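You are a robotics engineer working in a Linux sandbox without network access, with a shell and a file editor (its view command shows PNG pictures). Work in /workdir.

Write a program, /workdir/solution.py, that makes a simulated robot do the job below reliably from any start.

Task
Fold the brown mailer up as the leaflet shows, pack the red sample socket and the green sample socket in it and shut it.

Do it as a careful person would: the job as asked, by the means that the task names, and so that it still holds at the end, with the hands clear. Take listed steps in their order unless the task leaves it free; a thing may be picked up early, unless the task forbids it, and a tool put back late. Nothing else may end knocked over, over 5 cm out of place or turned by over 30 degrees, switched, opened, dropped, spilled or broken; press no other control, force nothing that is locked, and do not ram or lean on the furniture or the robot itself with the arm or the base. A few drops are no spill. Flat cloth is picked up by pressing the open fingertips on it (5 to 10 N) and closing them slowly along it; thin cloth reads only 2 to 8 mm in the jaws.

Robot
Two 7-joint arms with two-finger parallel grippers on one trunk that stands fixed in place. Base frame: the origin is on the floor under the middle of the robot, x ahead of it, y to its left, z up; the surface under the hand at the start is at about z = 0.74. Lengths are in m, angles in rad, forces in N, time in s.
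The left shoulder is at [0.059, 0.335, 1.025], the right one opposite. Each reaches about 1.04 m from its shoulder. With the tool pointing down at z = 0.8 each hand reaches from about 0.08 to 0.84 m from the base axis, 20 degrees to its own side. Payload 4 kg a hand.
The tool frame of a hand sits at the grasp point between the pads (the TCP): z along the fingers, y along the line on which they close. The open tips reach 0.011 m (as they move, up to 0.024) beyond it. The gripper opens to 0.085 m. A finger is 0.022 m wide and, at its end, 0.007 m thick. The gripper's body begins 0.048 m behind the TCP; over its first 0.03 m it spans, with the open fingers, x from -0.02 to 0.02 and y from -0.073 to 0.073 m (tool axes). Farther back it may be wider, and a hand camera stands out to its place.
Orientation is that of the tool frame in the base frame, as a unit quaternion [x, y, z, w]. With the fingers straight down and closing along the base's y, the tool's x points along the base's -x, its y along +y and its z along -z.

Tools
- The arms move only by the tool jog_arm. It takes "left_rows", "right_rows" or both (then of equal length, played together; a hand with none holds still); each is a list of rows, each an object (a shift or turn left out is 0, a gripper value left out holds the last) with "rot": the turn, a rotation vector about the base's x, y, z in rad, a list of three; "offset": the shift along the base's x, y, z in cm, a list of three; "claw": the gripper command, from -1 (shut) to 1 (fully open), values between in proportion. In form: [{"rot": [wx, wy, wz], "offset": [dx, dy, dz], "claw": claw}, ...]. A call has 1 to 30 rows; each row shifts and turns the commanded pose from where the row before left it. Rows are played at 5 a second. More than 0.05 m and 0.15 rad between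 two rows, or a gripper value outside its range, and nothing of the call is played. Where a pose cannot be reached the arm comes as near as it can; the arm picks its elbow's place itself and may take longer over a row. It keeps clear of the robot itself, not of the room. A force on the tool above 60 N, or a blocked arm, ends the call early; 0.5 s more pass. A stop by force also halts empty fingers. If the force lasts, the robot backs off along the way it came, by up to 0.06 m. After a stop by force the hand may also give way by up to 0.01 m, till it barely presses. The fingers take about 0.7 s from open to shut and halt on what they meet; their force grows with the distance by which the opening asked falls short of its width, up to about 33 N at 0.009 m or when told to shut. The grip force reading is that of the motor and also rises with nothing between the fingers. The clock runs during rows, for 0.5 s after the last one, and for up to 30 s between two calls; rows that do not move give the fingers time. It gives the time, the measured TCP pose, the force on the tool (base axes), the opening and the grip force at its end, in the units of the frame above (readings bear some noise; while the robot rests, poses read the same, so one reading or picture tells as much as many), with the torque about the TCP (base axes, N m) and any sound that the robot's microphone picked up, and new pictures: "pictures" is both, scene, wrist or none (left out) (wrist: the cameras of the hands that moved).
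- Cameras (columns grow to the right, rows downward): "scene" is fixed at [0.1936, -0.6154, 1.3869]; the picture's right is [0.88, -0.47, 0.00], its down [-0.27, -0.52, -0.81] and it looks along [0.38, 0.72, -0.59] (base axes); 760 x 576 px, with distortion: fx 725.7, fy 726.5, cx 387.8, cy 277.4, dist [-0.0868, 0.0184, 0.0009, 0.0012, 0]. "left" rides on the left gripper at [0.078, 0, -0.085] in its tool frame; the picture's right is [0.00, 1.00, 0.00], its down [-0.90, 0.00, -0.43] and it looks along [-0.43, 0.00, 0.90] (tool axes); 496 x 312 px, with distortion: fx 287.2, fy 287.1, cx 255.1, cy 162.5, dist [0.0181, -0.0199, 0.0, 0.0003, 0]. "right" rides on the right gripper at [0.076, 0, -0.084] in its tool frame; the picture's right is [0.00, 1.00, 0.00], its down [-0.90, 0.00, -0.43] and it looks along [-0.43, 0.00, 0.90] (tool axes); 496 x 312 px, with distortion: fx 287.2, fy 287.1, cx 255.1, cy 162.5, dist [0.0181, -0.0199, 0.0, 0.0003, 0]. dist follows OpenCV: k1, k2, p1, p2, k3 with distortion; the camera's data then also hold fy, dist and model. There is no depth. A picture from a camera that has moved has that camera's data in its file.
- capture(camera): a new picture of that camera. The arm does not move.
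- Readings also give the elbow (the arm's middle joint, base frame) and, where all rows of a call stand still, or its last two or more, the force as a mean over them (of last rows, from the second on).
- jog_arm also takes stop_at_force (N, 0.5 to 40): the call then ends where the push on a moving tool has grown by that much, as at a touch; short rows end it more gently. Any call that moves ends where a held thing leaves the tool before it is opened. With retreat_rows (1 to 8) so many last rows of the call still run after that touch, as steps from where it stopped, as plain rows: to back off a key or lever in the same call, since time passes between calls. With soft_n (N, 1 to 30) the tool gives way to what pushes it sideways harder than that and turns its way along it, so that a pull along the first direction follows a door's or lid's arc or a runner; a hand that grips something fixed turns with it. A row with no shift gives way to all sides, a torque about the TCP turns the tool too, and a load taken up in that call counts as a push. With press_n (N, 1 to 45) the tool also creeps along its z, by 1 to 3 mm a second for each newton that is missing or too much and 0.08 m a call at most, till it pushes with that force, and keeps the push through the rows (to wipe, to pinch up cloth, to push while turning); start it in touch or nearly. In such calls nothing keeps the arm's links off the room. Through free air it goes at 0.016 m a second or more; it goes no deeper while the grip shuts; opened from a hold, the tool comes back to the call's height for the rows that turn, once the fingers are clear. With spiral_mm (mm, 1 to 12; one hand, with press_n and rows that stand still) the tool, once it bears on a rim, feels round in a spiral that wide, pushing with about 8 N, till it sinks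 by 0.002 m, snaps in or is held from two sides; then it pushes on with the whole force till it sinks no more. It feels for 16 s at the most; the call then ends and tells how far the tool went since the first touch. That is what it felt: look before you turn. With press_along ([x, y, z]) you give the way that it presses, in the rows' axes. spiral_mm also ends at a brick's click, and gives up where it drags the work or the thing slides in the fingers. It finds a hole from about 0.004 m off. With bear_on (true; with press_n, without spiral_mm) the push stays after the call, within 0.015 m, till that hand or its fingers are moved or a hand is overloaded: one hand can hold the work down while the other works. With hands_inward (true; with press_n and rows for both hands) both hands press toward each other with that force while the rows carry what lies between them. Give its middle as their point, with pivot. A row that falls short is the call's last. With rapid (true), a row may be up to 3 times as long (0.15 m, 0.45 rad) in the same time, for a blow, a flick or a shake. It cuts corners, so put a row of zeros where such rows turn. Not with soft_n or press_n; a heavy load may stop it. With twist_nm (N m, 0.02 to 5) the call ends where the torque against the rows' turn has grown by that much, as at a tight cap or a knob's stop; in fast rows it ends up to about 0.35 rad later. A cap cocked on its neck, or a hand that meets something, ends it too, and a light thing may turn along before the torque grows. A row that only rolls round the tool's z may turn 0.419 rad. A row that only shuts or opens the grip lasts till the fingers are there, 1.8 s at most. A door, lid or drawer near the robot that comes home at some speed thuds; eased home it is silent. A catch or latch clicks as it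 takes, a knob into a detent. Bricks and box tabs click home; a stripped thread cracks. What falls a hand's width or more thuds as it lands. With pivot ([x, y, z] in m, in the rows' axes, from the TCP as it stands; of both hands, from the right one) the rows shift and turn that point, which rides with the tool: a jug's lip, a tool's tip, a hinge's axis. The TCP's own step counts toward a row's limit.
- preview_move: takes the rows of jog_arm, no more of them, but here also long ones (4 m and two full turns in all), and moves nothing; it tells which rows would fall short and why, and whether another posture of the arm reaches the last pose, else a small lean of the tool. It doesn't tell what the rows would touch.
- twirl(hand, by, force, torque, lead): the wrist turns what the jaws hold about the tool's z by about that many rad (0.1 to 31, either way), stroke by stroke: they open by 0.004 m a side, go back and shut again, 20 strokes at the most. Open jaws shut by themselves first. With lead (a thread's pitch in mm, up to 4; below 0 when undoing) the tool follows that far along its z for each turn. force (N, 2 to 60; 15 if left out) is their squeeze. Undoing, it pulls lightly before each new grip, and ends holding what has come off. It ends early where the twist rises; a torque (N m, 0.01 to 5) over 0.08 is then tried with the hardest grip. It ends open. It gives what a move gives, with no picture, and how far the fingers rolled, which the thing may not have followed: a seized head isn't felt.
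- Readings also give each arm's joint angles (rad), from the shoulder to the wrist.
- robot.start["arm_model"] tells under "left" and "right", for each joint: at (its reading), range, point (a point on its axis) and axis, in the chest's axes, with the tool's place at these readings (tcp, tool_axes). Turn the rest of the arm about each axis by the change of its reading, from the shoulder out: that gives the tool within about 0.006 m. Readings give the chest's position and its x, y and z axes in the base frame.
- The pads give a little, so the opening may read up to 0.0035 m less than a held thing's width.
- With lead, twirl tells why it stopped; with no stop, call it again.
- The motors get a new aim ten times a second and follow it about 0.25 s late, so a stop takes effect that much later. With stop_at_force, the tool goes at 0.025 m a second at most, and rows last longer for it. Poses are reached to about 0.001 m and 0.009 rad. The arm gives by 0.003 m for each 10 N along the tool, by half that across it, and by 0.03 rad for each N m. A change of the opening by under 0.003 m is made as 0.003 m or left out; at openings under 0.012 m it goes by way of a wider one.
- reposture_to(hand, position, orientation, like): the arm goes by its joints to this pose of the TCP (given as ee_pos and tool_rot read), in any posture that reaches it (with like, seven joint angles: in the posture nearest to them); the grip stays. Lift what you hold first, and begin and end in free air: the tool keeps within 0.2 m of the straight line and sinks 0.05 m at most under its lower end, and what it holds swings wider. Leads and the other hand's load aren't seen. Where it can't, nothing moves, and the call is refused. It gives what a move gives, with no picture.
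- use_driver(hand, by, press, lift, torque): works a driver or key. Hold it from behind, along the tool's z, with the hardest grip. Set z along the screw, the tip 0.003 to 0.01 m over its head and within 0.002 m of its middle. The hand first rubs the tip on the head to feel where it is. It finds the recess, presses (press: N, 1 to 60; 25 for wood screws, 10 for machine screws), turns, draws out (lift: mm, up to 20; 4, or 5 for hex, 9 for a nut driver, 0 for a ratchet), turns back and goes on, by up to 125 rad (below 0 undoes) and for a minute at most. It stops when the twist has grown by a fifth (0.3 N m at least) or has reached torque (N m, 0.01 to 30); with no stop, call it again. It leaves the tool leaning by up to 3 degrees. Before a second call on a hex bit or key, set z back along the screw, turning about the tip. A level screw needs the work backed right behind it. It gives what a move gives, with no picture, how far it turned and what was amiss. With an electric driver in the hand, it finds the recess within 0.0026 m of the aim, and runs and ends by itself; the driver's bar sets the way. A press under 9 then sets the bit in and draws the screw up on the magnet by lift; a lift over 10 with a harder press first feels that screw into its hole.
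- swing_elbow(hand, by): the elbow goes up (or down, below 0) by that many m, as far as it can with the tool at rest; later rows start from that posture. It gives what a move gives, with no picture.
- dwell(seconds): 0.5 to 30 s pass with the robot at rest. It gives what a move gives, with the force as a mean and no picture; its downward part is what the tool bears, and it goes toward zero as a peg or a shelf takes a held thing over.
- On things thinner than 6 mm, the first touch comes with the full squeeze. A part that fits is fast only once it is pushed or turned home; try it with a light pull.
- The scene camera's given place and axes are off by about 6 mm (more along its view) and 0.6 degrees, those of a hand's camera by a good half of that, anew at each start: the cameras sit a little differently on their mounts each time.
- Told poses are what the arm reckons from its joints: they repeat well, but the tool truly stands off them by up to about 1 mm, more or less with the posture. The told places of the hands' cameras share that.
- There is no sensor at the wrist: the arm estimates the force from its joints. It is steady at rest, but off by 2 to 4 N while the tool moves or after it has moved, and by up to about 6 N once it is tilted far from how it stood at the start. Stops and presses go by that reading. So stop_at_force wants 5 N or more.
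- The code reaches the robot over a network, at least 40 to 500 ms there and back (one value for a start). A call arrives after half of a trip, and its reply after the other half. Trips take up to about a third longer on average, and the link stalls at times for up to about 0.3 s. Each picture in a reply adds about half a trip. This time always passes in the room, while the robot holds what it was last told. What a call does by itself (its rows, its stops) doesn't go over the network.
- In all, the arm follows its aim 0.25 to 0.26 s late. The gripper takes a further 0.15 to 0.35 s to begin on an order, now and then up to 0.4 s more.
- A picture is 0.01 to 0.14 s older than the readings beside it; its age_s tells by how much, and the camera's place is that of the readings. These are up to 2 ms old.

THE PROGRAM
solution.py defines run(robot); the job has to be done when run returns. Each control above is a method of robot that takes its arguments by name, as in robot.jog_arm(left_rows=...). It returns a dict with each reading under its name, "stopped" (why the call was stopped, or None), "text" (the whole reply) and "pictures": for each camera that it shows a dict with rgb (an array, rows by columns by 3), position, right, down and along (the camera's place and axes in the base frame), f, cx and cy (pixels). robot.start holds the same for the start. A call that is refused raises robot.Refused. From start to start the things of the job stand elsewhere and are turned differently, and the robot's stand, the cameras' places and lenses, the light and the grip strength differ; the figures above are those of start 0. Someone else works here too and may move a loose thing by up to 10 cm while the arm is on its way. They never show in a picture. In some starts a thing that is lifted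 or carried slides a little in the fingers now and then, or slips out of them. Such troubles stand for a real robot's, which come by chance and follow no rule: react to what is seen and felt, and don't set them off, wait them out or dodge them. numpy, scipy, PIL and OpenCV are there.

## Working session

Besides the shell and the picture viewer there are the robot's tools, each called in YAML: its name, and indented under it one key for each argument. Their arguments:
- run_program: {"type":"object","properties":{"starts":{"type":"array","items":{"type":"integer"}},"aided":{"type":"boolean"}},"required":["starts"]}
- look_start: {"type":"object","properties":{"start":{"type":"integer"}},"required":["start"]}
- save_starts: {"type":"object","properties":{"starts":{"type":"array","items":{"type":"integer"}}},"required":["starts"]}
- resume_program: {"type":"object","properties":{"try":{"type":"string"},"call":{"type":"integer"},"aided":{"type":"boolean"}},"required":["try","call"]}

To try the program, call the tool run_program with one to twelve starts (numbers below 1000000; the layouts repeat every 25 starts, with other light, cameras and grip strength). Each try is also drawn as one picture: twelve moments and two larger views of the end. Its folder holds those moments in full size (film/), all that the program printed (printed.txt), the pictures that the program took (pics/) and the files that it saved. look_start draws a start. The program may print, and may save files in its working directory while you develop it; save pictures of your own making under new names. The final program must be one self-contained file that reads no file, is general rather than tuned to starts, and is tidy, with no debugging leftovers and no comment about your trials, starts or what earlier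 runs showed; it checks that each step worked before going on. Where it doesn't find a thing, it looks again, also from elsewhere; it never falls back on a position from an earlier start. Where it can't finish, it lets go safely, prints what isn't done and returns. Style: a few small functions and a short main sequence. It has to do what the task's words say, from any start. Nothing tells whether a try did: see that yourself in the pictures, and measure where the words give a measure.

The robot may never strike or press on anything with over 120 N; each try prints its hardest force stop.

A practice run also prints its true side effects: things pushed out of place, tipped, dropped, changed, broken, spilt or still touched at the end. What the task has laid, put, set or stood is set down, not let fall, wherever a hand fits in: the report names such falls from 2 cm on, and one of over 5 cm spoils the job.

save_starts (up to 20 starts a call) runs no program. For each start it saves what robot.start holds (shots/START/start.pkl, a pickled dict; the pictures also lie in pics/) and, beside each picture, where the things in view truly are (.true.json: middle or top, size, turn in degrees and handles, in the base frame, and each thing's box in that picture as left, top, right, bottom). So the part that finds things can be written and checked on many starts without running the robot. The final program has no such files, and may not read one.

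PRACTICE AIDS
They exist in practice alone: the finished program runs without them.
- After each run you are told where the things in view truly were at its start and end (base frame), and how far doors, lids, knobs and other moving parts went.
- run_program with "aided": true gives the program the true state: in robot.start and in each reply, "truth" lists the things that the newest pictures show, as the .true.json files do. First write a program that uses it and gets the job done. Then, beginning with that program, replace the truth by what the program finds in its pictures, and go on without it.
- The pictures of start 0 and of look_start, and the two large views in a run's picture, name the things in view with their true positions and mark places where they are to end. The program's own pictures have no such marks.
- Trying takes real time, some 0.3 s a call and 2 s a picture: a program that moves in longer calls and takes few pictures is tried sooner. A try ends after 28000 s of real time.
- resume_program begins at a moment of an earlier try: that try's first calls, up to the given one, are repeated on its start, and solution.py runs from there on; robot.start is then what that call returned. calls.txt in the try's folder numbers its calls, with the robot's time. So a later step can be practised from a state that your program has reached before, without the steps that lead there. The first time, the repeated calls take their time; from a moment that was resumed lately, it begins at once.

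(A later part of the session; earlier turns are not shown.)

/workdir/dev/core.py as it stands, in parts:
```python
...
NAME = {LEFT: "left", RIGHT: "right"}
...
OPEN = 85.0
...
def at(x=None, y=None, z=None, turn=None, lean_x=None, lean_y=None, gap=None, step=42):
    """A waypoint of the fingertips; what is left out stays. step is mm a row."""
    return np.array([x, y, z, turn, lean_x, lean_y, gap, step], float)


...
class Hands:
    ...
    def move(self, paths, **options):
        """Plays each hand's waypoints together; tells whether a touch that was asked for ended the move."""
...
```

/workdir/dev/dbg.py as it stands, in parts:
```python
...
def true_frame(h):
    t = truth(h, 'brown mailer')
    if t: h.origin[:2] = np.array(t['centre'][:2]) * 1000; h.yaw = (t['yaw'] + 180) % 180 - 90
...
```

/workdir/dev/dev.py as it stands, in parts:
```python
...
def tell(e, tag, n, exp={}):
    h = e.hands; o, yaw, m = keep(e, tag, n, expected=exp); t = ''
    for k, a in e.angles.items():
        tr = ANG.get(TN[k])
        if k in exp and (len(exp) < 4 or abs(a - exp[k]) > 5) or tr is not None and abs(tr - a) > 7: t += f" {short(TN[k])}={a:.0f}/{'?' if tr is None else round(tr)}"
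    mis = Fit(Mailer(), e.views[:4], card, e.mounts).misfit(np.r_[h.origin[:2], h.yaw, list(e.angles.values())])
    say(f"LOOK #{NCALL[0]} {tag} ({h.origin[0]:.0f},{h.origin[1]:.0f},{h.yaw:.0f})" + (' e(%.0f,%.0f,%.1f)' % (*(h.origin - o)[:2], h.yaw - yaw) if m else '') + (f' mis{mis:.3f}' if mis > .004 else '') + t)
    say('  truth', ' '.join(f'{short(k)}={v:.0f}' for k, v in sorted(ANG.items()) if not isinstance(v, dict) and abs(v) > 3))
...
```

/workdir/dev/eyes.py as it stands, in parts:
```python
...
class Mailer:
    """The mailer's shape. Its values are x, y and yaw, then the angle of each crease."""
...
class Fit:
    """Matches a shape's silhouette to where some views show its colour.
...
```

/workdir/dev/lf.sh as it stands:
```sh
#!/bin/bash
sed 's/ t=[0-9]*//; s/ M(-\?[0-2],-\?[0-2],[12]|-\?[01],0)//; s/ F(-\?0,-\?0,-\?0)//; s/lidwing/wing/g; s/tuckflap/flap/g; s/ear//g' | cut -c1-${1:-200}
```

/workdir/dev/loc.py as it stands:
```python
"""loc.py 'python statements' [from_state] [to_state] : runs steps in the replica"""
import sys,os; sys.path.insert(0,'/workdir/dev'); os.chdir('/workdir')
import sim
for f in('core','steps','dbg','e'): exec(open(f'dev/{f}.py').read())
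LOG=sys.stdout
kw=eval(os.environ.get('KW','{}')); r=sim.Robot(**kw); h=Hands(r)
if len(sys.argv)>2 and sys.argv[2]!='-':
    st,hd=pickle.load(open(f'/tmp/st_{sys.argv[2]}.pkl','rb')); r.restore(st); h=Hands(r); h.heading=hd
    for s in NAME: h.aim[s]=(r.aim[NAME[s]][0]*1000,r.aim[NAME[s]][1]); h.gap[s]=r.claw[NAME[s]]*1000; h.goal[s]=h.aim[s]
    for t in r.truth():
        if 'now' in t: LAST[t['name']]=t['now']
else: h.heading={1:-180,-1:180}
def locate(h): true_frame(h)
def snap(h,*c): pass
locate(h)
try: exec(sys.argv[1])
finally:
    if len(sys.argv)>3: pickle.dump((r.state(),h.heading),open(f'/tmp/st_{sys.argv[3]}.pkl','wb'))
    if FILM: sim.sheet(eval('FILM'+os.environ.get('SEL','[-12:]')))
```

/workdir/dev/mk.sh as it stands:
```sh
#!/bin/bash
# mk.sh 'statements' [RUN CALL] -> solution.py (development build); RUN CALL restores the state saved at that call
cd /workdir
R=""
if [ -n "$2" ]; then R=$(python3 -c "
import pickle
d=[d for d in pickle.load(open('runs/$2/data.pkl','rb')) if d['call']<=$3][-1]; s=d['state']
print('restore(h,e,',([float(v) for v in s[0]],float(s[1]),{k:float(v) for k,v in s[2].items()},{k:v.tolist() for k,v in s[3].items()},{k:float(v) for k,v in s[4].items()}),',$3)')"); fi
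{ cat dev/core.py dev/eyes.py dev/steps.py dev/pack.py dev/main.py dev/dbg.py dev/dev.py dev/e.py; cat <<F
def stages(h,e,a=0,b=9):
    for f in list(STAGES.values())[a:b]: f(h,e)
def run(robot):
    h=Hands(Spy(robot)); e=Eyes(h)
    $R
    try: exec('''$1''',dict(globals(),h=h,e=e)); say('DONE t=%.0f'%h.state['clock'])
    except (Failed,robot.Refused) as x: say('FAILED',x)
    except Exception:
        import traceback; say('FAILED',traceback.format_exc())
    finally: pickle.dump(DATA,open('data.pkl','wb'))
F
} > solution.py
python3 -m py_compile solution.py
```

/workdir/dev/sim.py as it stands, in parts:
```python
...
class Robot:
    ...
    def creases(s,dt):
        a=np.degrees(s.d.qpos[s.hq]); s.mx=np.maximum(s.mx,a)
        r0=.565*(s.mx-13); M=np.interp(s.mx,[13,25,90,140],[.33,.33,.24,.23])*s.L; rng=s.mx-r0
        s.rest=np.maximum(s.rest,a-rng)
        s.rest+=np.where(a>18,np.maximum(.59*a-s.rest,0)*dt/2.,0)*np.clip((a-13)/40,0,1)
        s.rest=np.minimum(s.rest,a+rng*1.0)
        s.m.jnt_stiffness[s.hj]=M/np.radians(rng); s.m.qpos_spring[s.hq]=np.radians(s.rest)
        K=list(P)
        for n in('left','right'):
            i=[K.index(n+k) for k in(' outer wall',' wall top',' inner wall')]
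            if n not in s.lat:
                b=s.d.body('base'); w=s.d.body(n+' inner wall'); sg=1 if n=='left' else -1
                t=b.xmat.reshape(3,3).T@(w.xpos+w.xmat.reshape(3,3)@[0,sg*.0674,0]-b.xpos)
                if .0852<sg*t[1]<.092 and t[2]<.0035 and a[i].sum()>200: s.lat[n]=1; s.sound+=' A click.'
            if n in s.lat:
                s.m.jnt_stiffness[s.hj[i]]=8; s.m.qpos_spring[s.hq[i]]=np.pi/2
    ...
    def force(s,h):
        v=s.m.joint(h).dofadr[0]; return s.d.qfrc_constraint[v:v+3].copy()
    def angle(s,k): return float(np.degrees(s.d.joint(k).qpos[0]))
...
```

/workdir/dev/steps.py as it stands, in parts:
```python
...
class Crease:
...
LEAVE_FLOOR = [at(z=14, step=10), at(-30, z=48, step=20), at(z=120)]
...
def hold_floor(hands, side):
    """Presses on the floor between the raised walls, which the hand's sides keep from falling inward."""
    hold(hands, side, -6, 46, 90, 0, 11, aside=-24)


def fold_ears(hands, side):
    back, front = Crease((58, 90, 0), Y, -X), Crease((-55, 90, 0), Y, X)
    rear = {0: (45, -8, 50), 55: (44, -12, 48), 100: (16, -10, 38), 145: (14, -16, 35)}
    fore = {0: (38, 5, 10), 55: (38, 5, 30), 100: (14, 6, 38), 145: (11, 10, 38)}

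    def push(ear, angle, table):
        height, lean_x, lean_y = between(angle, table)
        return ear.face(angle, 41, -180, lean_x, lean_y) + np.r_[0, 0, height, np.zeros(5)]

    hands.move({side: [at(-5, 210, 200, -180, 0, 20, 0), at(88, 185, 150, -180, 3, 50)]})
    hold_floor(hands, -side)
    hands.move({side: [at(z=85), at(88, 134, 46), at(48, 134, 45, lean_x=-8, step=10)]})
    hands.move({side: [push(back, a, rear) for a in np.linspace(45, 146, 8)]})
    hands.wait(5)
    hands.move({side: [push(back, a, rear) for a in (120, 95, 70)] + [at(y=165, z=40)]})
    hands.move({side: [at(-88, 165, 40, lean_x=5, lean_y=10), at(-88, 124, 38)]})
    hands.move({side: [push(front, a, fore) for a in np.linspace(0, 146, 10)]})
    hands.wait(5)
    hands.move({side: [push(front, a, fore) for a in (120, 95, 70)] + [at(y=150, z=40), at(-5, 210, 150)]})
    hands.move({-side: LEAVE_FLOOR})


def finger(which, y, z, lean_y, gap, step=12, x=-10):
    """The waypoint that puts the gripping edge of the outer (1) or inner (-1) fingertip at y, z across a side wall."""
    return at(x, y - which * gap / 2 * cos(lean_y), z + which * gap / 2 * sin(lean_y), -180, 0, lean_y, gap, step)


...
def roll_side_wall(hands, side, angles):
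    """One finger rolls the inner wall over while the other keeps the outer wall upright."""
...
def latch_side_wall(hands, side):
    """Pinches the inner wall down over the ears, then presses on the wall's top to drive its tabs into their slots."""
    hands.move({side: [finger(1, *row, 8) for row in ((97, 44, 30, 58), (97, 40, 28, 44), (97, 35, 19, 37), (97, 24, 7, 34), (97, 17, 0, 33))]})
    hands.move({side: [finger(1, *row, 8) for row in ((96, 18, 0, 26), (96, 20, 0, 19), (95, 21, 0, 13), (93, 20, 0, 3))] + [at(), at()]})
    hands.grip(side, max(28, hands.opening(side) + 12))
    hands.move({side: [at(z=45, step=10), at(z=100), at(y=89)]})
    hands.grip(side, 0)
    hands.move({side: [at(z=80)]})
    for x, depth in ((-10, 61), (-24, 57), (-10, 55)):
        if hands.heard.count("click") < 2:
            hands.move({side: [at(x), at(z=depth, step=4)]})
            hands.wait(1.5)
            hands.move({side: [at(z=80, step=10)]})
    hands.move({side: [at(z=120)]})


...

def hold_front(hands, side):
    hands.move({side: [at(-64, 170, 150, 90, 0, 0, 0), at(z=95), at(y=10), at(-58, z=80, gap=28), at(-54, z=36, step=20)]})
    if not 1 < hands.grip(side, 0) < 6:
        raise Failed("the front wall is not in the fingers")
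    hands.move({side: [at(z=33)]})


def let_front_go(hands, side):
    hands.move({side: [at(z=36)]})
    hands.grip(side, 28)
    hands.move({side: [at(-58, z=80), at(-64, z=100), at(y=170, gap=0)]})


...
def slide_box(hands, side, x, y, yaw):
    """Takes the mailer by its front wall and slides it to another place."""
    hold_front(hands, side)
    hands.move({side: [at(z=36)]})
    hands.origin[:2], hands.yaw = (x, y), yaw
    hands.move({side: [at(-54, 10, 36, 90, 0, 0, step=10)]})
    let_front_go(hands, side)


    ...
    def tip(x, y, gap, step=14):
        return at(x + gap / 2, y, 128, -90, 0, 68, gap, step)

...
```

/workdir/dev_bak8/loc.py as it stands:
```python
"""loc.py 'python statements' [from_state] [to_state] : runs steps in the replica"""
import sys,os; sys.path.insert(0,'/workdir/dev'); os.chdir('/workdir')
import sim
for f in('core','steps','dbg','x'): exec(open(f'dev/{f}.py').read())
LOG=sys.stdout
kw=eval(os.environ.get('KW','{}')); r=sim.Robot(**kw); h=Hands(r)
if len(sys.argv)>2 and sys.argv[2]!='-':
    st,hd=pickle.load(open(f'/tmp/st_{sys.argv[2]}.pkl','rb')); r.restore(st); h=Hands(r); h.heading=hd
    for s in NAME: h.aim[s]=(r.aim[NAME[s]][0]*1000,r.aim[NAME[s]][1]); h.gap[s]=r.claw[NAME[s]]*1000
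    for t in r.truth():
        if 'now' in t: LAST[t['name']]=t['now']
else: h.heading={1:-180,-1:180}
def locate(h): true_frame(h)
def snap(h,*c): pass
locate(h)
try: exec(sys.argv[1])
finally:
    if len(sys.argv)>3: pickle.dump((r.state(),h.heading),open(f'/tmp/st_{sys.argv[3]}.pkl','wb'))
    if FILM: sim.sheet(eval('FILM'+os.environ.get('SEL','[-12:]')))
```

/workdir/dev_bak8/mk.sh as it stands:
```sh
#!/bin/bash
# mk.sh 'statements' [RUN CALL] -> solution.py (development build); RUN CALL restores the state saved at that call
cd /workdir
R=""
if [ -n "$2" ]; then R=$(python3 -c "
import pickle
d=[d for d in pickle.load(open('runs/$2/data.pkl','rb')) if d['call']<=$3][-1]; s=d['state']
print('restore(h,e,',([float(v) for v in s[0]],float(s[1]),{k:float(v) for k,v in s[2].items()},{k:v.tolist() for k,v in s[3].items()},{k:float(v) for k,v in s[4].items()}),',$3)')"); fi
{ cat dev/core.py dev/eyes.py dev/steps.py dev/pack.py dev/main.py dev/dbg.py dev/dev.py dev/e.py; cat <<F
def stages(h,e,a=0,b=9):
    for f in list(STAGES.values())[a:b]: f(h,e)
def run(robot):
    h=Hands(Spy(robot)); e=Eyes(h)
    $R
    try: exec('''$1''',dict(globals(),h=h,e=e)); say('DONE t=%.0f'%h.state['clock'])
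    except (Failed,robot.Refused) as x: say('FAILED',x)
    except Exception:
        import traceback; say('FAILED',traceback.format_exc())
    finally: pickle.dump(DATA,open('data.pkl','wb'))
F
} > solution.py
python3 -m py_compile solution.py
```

```bash
cd /workdir && python3 - <<'E'
p='dev/steps.py'; s=open(p).read()
s=s.replace("rear = {0: (45, -8, 50), 55: (44, -12, 48),","rear = {0: (49, -8, 47), 55: (46, -12, 46),")
s=s.replace("at(88, 185, 150, -180, 3, 50)","at(88, 185, 150, -180, 3, 47)")
s=s.replace("[at(z=85), at(88, 134, 46), at(48, 134, 45, lean_x=-8, step=10)]","[at(z=90), at(88, 133, 50), at(48, 133, 49, lean_x=-8, step=10)]")
s=s.replace("145: (11, 10, 38)}","145: (11, 8, 38)}")
open(p,'w').write(s)
E
KW=$(cat /tmp/kw.txt) python3 dev/loc.py '
for s in NAME: fold_ears(h,s)
for s in (RIGHT,LEFT): raise_side_wall(h,s,0)' - raised 2>&1 | dev/lf.sh 330 | sed -E 's/ [LR]\.[a-z]+~[A-Za-z]+:[4-9]//g' | awk 'NR==4||NR==5||NR>26' | cut -c1-170
python3 dev/loc.py '
def A(): return {(n,s):r.angle(NAME[s]+" "+k) for s in NAME for n,k in (("outer","outer wall"),("top","wall top"),("inner","inner wall"))}
for s in NAME: lock_side_wall(h,s,A())' raised formed 2>&1 | dev/lf.sh 400 | sed -E 's/ [LR]\.[a-z]+~[A-Za-z]+:[4-9]//g; s/ [LR]\.(coupler|driver)~(lid|front):-?[0-9]//g' | cut -c1-200
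```

```text
#5 s l(50,133,49) F(3,-0,1) Lbe=29 lid=7  R.bcoupler>lid:2N R.coupler~front:1 R.driver~lid:1
#6 s l(22,64,9) F(-4,7,7) back=82 Lbe=144  R.bcoupler>lid:3N L.bplate>Lback:14N R.coupler~front:1 R.driver~lid:1
#30  l(-6,40,5) F(0,3,43)  L.coupler~front:1 L.coupler~lid:0 L.driver~lid:1
#31 _side_wa r(-3,195,4) F(-0,11,12)  L.coupler~lid:1 L.coupler~front:1 L.driver~lid:1
#32 _side_wa r(-2,178,48) F(-7,14,7) Rinner=27 Rwalltop=11  L.coupler~lid:1 L.coupler~front:1 L.driver~lid:1
#33 _side_wa r(-3,204,6) Rinner=9 Rwalltop=-0  L.driver~lid:2 L.coupler~lid:1 L.coupler~front:1
#34 _side_wa r(-3,192,5) F(0,3,0)  L.driver~lid:-2 L.coupler~lid:1 L.coupler~front:1
#35 _side_wa r(-3,72,151) F(-1,1,1) Rbe=87 Rfe=88 Rinner=17 Router=76 Rwalltop=5  L.driver~lid:2 L.coupler~lid:1 L.coupler~front:1
#36 wait  L.driver~lid:2 L.coupler~front:2 L.coupler~lid:2
#37 _side_wa r(-3,199,165) Rbe=85 Rfe=84 Rinner=10 Router=42 Rwalltop=-0  L.driver~lid:2 L.coupler~lid:1 L.coupler~front:1
#38 _side_wa l(-30,40,120)  L.driver~lid:2 L.coupler~front:1 L.coupler~lid:1
#40 _side_wa l(-3,203,16) M(13,-19,1|-7,0)  L.cam>flap:3N
#42  r(-30,40,124) M(13,-19,1|-7,0)  
#43  r(-6,40,5) F(0,3,42) M(13,-19,1|-7,0) front=83  R.aknuckle>front:49N R.coupler~front:-0
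#44 _side_wa l(-3,195,4) F(-0,11,12) M(13,-19,1|-7,0)  R.coupler~front:-0
#45 _side_wa l(-3,172,46) M(13,-19,1|-7,0)  R.coupler~front:-0
#46 _side_wa l(-3,204,6) M(13,-19,1|-7,0)  R.coupler~front:-0
#47 _side_wa l(-3,190,5) M(13,-19,1|-7,0)  R.coupler~front:-0
#48 _side_wa l(-3,71,151) M(13,-19,1|-7,0)  R.coupler~front:-0
#49 wait M(13,-19,1|-7,0)  R.coupler~front:-0
#50 _side_wa l(-3,200,165) M(13,-19,1|-7,0)  R.coupler~front:-0
#51 _side_wa r(-30,40,120) M(13,-19,1|-7,0) front=86  R.coupler~front:-0 R.knuckle~front:2
#1  r(-30,40,124)  
#2  r(-6,40,5) F(0,3,42) 
#3 side_wal l(-10,265,5) F(-0,-1,1) o9.8 force 60 N
Traceback (most recent call last):
  File "/workdir/dev/loc.py", line 16, in <module>
    try: exec(sys.argv[1])
         ~~~~^^^^^^^^^^^^^
  File "<string>", line 3, in <module>
  File "<string>", line 204, in lock_side_wall
  File "<string>", line 180, in roll_side_wall
  File "<string>", line 41, in move
  File "<string>", line 161, in move
Failed: force 60 N
```

```bash
cd /workdir && cat >> dev/loc.py <<'E'
E
python3 - <<'E'
p='dev/loc.py'; s=open(p).read()
s=s.replace("locate(h)\ntry","""def up(h):
    h.move({s:[at(y=max(h.tip(s)[1],150),z=max(h.tip(s)[2],130)),at(-10,150,250,-165,0,20,OPEN)] for s in NAME}); true_frame(h)
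def A(): return {(n,s):r.angle(NAME[s]+" "+k) for s in NAME for n,k in (("outer","outer wall"),("top","wall top"),("inner","inner wall"))}
locate(h)
try""")
open(p,'w').write(s)
E
KW=$(cat /tmp/kw.txt) python3 dev/loc.py '
for s in NAME: fold_ears(h,s); up(h)
for s in (RIGHT,LEFT): raise_side_wall(h,s,0); up(h)' - raised 2>&1 | tail -3 | cut -c1-150
python3 dev/loc.py '
for s in NAME: lock_side_wall(h,s,A()); up(h)' raised formed 2>&1 | dev/lf.sh 400 | sed -E 's/ [LR]\.[a-z]+~[A-Za-z]+:[4-9]//g; s/ [LR]\.(coupler|driver)~(lid|front):-?[0-9]//g' | cut -c1-200
```

```text
  File "<string>", line 41, in move
  File "<string>", line 161, in move
Failed: force 60 N
#2  r(-30,40,124) M(3,26,1|1,0)  L.acoupler>lid:1N L.wrist~flap:-0
#3  r(-6,40,5) F(0,3,42) M(3,26,1|1,0)  L~R:10 R.knuckle~front:3 R.coupler~Rfront:1 box/box
#5 side_wal l(-10,265,5) F(-0,-1,1) o9.8 M(3,26,1|1,0) force 60 N L.cam>Lwing:0N L.bplate>Lfront:1N R.coupler~Rfront:1 R.driver~Rwing:3 L~R:11 L.kcam~Lwing:2 L.kcam~lid:2 L.knuckle~Lfront:3 L.cam~flap
Traceback (most recent call last):
  File "/workdir/dev/loc.py", line 19, in <module>
    try: exec(sys.argv[1])
         ~~~~^^^^^^^^^^^^^
  File "<string>", line 2, in <module>
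  File "<string>", line 204, in lock_side_wall
  File "<string>", line 180, in roll_side_wall
  File "<string>", line 41, in move
  File "<string>", line 161, in move
Failed: force 60 N
```

```bash
cd /workdir && KW=$(cat /tmp/kw.txt) python3 dev/loc.py '
for s in NAME: fold_ears(h,s); up(h)
for s in (RIGHT,LEFT): raise_side_wall(h,s,0); up(h)' - raised 2>&1 | dev/lf.sh 400 | sed -E 's/ [LR]\.[a-z]+~[A-Za-z]+:[3-9]//g; s/ [LR]\.(coupler|driver)~(lid|front):-?[0-9]//g' | cut -c1-170 | sed -n '1,2p;10,24p'
```

```text
#1 s l(88,185,150) back=85 front=86 Lbe=-11 Lfe=-11 lid=9 Rbe=-11 Rfe=-11  
#3  r(-30,40,124) 
#11 wait  L.box~Lwing:-0 L.link~Lback:0
#12 s l(-5,210,150) Lfe=83  L.bplate>Lfront:1N L.alink>Lback:5N L.blink>Lback:1N L.box~Lwing:0
#13 s r(-30,40,120) 
#15  l(-10,150,250) r(-10,150,250) F(0,-0,0)  
#16 s r(88,185,150)  
#18  l(-30,40,124)  
#19  l(-6,40,5) F(-2,3,12) 
#20 down l(-6,40,5) force 60 N
Traceback (most recent call last):
  File "/workdir/dev/loc.py", line 19, in <module>
    try: exec(sys.argv[1])
         ~~~~^^^^^^^^^^^^^
  File "<string>", line 2, in <module>
  File "<string>", line 135, in fold_s
  File "<string>", line 122, in hold_floor
```

```bash
cd /workdir && KW=$(cat /tmp/kw.txt) python3 dev/loc.py '
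up(h); hold_floor(h,LEFT); print(h.goal[1][0],h.aim[1][0],r.aim["left"][0]*1000,h.measured(1)[0]); h.move({1:LEAVE_FLOOR}); up(h);hold_floor(h,LEFT); print(h.goal[1][0],h.aim[1][0],r.aim["left"][0]*1000,h.measured(1)[0])' 2>&1 | cut -c1-250 | tail -22
```

```text
#1  t=2 l(-10,150,250) F(0,0,0) r(-10,150,250) F(0,-0,0) M(0,0,1|0,0) back=85 front=86 Lbe=-11 Lfe=-11 lid=9 Rbe=-11 Rfe=-11  
#3  t=11 l(-30,40,124) F(0,0,0) M(-0,0,1|0,0)  
#4  t=13 l(-6,40,5) F(0,3,42) M(0,-0,1|-0,0)  L.knuckle~front:6 L.coupler~front:1 L.coupler~lid:1 L.driver~lid:1 L.driver~Llidwing:7 L.coupler~Llidwing:7
[384.   72.4 754.5] [384.   72.4 754.5] [384.   72.4 754.5] [384.1  72.  768.7]
#5 le> t=16 l(-30,40,120) F(0,0,0) M(0,-0,1|-0,0)  L.driver~lid:1 L.driver~Llidwing:7 L.coupler~lid:0 L.coupler~Llidwing:7 L.coupler~front:2
#7  t=24 l(-10,150,250) F(0,0,0) r(-10,150,250) F(0,-0,0) M(0,-0,1|-0,0)  
#9  t=34 l(-30,40,124) F(0,0,0) M(-0,0,1|0,0)  
#10  t=36 l(-6,40,5) F(-0,3,42) M(0,-0,1|-0,0)  L.knuckle~front:6 L.coupler~front:1 L.coupler~lid:1 L.driver~lid:1 L.driver~Llidwing:7 L.coupler~Llidwing:7
[384.   72.4 754.5] [384.   72.4 754.5] [384.   72.4 754.5] [384.1  71.9 768.7]
```

```bash
cd /workdir && KW=$(cat /tmp/kw.txt) python3 dev/loc.py '
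fold_ears(h,LEFT); up(h)
h.move({-1: [at(-5, 210, 200, -180, 0, 20, 0), at(88, 185, 150, -180, 3, 47)]})
h.bear_down=lambda *a:0
hold_floor(h,LEFT); print(h.goal[1][0],h.aim[1][0],r.aim["left"][0]*1000,h.measured(1)[0], h.gap, h.opening(1), r.d.ncon)
for i in range(8): r.tick(); print(r.force("left").round(0),end="")' 2>&1 | cut -c1-250 | tail -4
```

```text
#18  t=63 l(-30,40,124) F(0,0,0) M(-0,0,1|0,0)  
#19  t=65 l(-6,40,5) F(-2,3,12) M(0,-0,1|-0,0)  L.knuckle~front:6 L.coupler~front:1 L.driver~lid:1 L.coupler~lid:0 L.driver~Llidwing:7 L.coupler~Llidwing:7
[384.   72.2 754.5] [384.   72.2 754.5] [384.   72.2 754.5] [384.   71.8 768.7] {1: np.float64(0.0), -1: np.float64(0.0)} -0.1344037830403284 33
[ 0.  3. 42.][ 0.  3. 42.][-2.  3. 12.][ 0.  3. 42.][-0.  3. 41.][ 0.  3. 42.][-0.  3. 43.][ 0.  3. 42.]
```

```bash
cd /workdir && sed -i 's/return s.d.qfrc_constraint\[v:v+3\].copy()/return -(s.d.qfrc_actuator[v:v+3]-90*s.d.qvel[v:v+3])/' dev/sim.py && KW=$(cat /tmp/kw.txt) python3 dev/loc.py '
for s in NAME: fold_ears(h,s); up(h)
for s in (RIGHT,LEFT): raise_side_wall(h,s,0); up(h)' - raised 2>&1 | dev/lf.sh 400 | tail -3 | cut -c1-150
python3 dev/loc.py '
for s in NAME: lock_side_wall(h,s,A()); up(h)' raised formed 2>&1 | dev/lf.sh 400 | sed -E 's/ [LR]\.[a-z]+~[A-Za-z]+:[4-9]//g; s/ [LR]\.(coupler|driver)~(lid|front):-?[0-9]//g' | cut -c1-200
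```

```text
#55 _side_wa l(-3,199,165) M(-3,1,1|2,0) Lbe=85 Lfe=83 Linner=11 Louter=42 Lwalltop=-0  R.coupler~front:1 R.driver~lid:1 R.driver~Rwing:6 R.coupler~Rw
#56 _side_wa r(-30,40,120) M(-3,1,1|2,0)  R.coupler~front:1 R.driver~Rwing:4 R.coupler~lid:0 R.coupler~Rwing:4 R.driver~lid:1 R.knuckle~front:8
#58  l(-10,150,250) r(-10,150,250) F(-0,0,0) M(-3,1,1|2,0)  
#2  r(-30,40,124)  
#3  r(-6,39,5) F(-0,2,42) 
#4 side_wal l(-10,120,92) F(-0,1,1) M(-2,1,1|2,0) Lbe=89 Lfe=89 Linner=17 Louter=85 Lwalltop=4  L.bplate>Linner:1N
#5 side_wal l(-10,72,60) F(-1,1,3) M(-4,2,1|2,0) Linner=29 Louter=89 Lwalltop=62  L.box~Lwing:1
#6 wait M(-5,2,1|3,0)  L.box~Lwing:-0
#7 _side_wa l(-10,82,18) F(-1,2,3) M(-7,3,1|5,0) Lbe=91 Linner=63 Lwalltop=93  L.box>Lwing:1N L.box~lid:1 L.box~flap:3 L.link~Louter:0 L.knuckle~Louter:2 L~R:18 L.link~Ltop:1 L.knuckle~Ltop:3 bcoupler
#8 _side_wa l(-10,93,19) F(0,2,-4) o10.7 M(-7,3,1|5,0) back=83 Linner=90 Lwalltop=90  A click. L.box>Lwing:1N L.box~lid:1 L.link~Louter:1 L.link~Ltop:2 L.link~Linner:2 L.knuckle~Louter:2 L.knuckle~Lto
#10 _side_wa l(-10,89,100) M(-7,3,1|5,0)  L.box>Lwing:0N L.box>flap:0N L.box~lid:0 L.link~Louter:2 L.knuckle~Louter:2 L.knuckle~Ltop:3 L.link~Linner:2 L.knuckle~Linner:2 L~R:28 bcoupler/box
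#12 _side_wa l(-10,89,80) M(-7,3,1|5,0)  L.box~flap:-0
#13 _side_wa l(-19,89,72) F(-16,-1,32) M(-11,3,1|8,0)  L.box~flap:-0
#14 wait M(-14,4,1|10,0) lid=7  L.box>flap:1N R.bcoupler>lid:2N
#15 _side_wa l(-11,89,80) F(-1,0,0) M(-14,4,1|10,0) lid=3  R.bcoupler>lid:1N L.box>flap:2N
#16 _side_wa l(-35,88,72) F(-20,-3,44) M(-20,4,1|14,0) lid=6  L.box>flap:1N R.bcoupler>lid:8N
#17 wait M(-23,4,1|15,0)  R.bcoupler>lid:10N R.coupler~Rback:3
#18 _side_wa l(-25,89,80) F(-1,0,0) M(-22,5,1|15,0) lid=2  R.bcoupler>lid:4N L.box>flap:1N R.coupler~Rback:3
#19 _side_wa l(-20,87,71) F(-17,-3,49) M(-26,3,1|16,0) lid=-4  L.box>flap:3N R.coupler~Rback:2
#20 wait M(-27,3,1|16,0)  R.bcoupler>lid:9N L.box>flap:3N R.coupler~Rback:2
#21 _side_wa l(-11,89,80) F(-2,0,1) M(-26,3,1|15,0)  R.bcoupler>lid:3N L.box>flap:3N R.coupler~Rback:2
#22 _side_wa l(-10,89,120) M(-26,3,1|15,0) lid=-1  R.bcoupler>lid:9N L.box~flap:-0 R.coupler~Rback:3
#23 side_wal r(-30,40,120) M(-24,2,8|15,6) lid=7  R.bcoupler>lid:6N L.box>flap:1N R.coupler~Rback:3
#25  l(-10,150,250) r(-10,150,250) F(-0,0,0) M(-25,2,1|14,0)  L.box~flap:0 L.palm~flap:2 L.link~Lwing:3 L.driver~flap:3 L.coupler~flap:3
#27  l(-30,40,124) back=85  L.driver~flap:3
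#28  l(-7,37,4) F(-2,-1,38) M(-4,-3,1|-2,0) 
#29 side_wal r(-10,120,92) F(-0,1,1) M(-14,-5,1|-7,0) back=82 Rbe=89 Rfe=89 Rinner=15 Router=88 Rwalltop=4  R.aplate>Rinner:2N L.acoupler>lid:20N
#30 side_wal r(-12,79,68) F(-4,19,28) M(-20,-3,1|-9,0) lid=5 Rinner=29 Rwalltop=54  L.acoupler>lid:14N R.box>Rwing:34N L.coupler~Linner:3
#31 wait M(-21,-3,1|-11,0)  L.acoupler>lid:7N R.box>Rwing:35N L.coupler~Linner:3
#32 _side_wa r(-14,90,56) F(-0,3,7) o37.2 M(-26,-3,1|-14,0) Rbe=92 Rinner=33 Rwalltop=85 force 60 N L.acoupler>lid:18N R.box>Rwing:52N L.acoupler>Linner:8N L.coupler~Lback:3 L.coupler~Ltop:1
Traceback (most recent call last):
  File "/workdir/dev/loc.py", line 19, in <module>
    try: exec(sys.argv[1])
         ~~~~^^^^^^^^^^^^^
  File "<string>", line 2, in <module>
  File "<string>", line 205, in lock_side_wall
  File "<string>", line 188, in latch_side_wall
  File "<string>", line 41, in move
  File "<string>", line 161, in move
Failed: force 60 N
```

```bash
cd /workdir && sed -i 's/def finger(which, y, z, lean_y, gap, step=12, x=-10)/def finger(which, y, z, lean_y, gap, step=12, x=-19)/; s/((-10, 61), (-24, 57), (-10, 55))/((-15, 61), (-28, 57), (-10, 55))/' dev/steps.py && sed -i "s/' A click.'/' heard: click, click'/" dev/sim.py && python3 dev/loc.py '
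for s in NAME: lock_side_wall(h,s,A()); up(h)' raised formed 2>&1 | dev/lf.sh 400 | sed -E 's/ [LR]\.[a-z]+~[A-Za-z]+:[4-9]//g; s/ [LR]\.(coupler|driver)~(lid|front):-?[0-9]//g; s/ [LR]\.(link|knuckle)~[A-Za-z]+:-?[0-9]//g' | cut -c1-200
```

```text
#2  r(-30,40,124)  
#3  r(-6,39,5) F(-0,2,42) 
#4 side_wal l(-19,120,92) F(-0,1,1) Lbe=89 Lfe=89 Linner=17 Louter=85 Lwalltop=5  L.bplate>Linner:1N
#5 side_wal l(-19,72,59) F(-0,1,2) M(-3,2,1|2,0) Linner=29 Louter=88 Lwalltop=63 
#6 wait M(-5,2,1|3,0) 
#7 _side_wa l(-19,81,18) F(-0,1,2) M(-7,3,1|5,0) Linner=61 Lwalltop=96  R.bcoupler>lid:2N L~R:18 bcoupler/box
#8 _side_wa l(-19,92,19) F(0,1,-3) o10.7 M(-7,3,1|5,0) Linner=90 Lwalltop=90  hd: click, click R.bcoupler>lid:1N L~R:22 bcoupler/box
#10 _side_wa l(-19,89,100) M(-7,3,1|5,0)  L~R:28 L.box~flap:3 bcoupler/box
#12 _side_wa l(-19,89,80) M(-7,3,1|5,0)  L.box~flap:3
#13 _side_wa l(-19,89,120) M(-7,3,1|5,0)  L.box~flap:3
#14 side_wal r(-30,40,120) M(-7,2,1|5,0)  L.box~flap:2 R.coupler~Rwing:3
#16  l(-10,150,250) r(-10,150,250) F(-0,0,0) M(-7,2,1|5,0)  L.box~flap:1
#18  l(-30,40,124) 
#19  l(-7,37,4) F(-3,-1,38) M(-4,-3,1|-2,0) 
#20 side_wal r(-19,120,92) F(-0,1,1) M(-14,-5,1|-7,0) back=82 Rbe=89 Rfe=89 Rinner=15 Router=88 Rwalltop=4  L.acoupler>lid:22N R.aplate>Rinner:1N
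#21 side_wal r(-21,78,67) F(-5,17,27) M(-20,-3,1|-10,0) lid=6 Rinner=28 Rwalltop=55  L.acoupler>lid:24N R.box>Rwing:32N L.coupler~Linner:3
#22 wait M(-21,-2,1|-11,0) Router=90  L.acoupler>lid:7N R.box>Rwing:34N L.coupler~Ltop:3 L.coupler~Linner:2
#23 _side_wa r(-22,88,56) F(-3,1,7) o37.0 M(-25,-4,1|-14,0) Rinner=35 Router=88 Rwalltop=85 force 60 N L.acoupler>lid:12N R.box>Rwing:51N L.acoupler>Linner:16N L.coupler~Lback:3 L.coupler~Ltop:1
Traceback (most recent call last):
  File "/workdir/dev/loc.py", line 19, in <module>
    try: exec(sys.argv[1])
         ~~~~^^^^^^^^^^^^^
  File "<string>", line 2, in <module>
  File "<string>", line 205, in lock_side_wall
  File "<string>", line 188, in latch_side_wall
  File "<string>", line 41, in move
  File "<string>", line 161, in move
Failed: force 60 N
```

```bash
cd /workdir && python3 - <<'E'
p='dev/steps.py'; s=open(p).read()
s=s.replace("""    hold_floor(hands, -side)
    roll_side_wall(hands, side, angles)
    latch_side_wall(hands, side)
    hands.move({-side: LEAVE_FLOOR})
""","""    hold_front(hands, -side, 40)
    roll_side_wall(hands, side, angles)
    latch_side_wall(hands, side)
    let_front_go(hands, -side)
""")
s=s.replace("""def hold_front(hands, side):
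    hands.move({side: [at(-64, 170, 150, 90, 0, 0, 0), at(z=95), at(y=10), at(-58, z=80, gap=28), at(-54, z=36, step=20)]})
""","""def hold_front(hands, side, y=10):
    hands.move({side: [at(-64, 170, 150, 90, 0, 0, 0), at(z=105), at(y=y)]})
    hands.move({side: [at(-58, z=80, gap=28), at(-54.5, z=36, step=20)]})
""")
s=s.replace("hands.move({side: [at(-54, 10, 36, 90, 0, 0, step=10)]})","hands.move({side: [at(-54.5, 10, 36, 90, 0, 0, step=10)]})")
open(p,'w').write(s)
E
python3 dev/loc.py '
for s in NAME: lock_side_wall(h,s,A()); up(h)' raised formed 2>&1 | dev/lf.sh 400 | sed -E 's/ [LR]\.[a-z]+~[A-Za-z]+:[4-9]//g; s/ [LR]\.(link|knuckle)~[A-Za-z]+:-?[0-9]//g' | cut -c1-200
```

```text
#2 front r(-64,40,105)  
#3 front r(-54,40,36)  
#5 front r(-55,40,35) F(-0,0,8) o3.0 front=90 Lfe=86 
#6 side_wal l(-19,120,91) F(0,1,0) Lbe=89 Lfe=89 Linner=16 Louter=85 Lwalltop=4  L.bplate>Linner:1N
#7 side_wal l(-19,71,60) F(0,-0,3) Linner=28 Louter=90 Lwalltop=63 
#8 wait 
#9 _side_wa l(-19,79,18) F(-0,-2,2) Linner=56 Lwalltop=101  L~R:14 bcoupler/box
#10 _side_wa l(-19,91,20) F(0,-1,1) o9.5 Linner=90 Lwalltop=90  hd: click, click L~R:18 kcam/box
#12 _side_wa l(-19,89,100)  L~R:10 bcoupler/box
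#14 _side_wa l(-19,89,80)  L~R:12 bcoupler/box
#15 _side_wa l(-19,89,120)  L~R:12 bcoupler/box
#16 ront_go r(-55,40,36) o3.0 M(-1,0,3|-0,1)  L~R:23 bcoupler/wrist
#18 ront_go r(-64,170,100) front=87  L~R:12 bcoupler/box
#20  l(-10,150,250) r(-10,150,250) F(-0,0,0)  
#22 front l(-64,40,105)  
#23 front l(-54,40,36)  
#25 front l(-55,40,35) F(-0,-0,8) o3.0 front=90 
#26 side_wal r(-19,120,91) F(0,1,0) Rbe=89 Rfe=89 Rinner=15 Router=86 Rwalltop=4  R.aplate>Rinner:1N
#27 side_wal r(-19,71,60) F(-0,-0,3) Rinner=25 Router=90 Rwalltop=65 
#28 wait 
#29 _side_wa r(-19,79,18) F(-0,-2,2) Rinner=56 Rwalltop=101  L~R:15 box/acoupler
#30 _side_wa r(-19,91,20) F(-0,-1,-1) o9.5 Rinner=90 Rwalltop=90  hd: click, click L~R:19 box/kcam
#32 _side_wa r(-19,89,100)  L~R:10 box/acoupler
#34 _side_wa r(-19,89,80)  L~R:11 box/acoupler
#35 _side_wa r(-19,89,120)  L~R:11 box/acoupler
#36 ront_go l(-55,40,36) o3.0 M(-0,0,2|-0,1)  L~R:22 wrist/acoupler
#38 ront_go l(-64,170,100)  L~R:12 box/acoupler
#40  l(-10,150,250) r(-10,150,250) F(0,-0,0)  
```

```bash
cd /workdir && sed -i 's/hold_front(hands, -side, 40)/hold_front(hands, -side, 52)/' dev/steps.py && python3 - <<'E'
p='/workdir/dev/dev.py'; s=open(p).read()
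s=s.replace("    mis = Fit(Mailer()","    t += ' [%.0f,%.0f,%.0f]' % (e.angles['front'], e.angles['back'], e.angles['lid'])\n    mis = Fit(Mailer()")
open(p,'w').write(s)
E
dev/mk.sh 'stages(h,e)'
```

```text
(no output)
```

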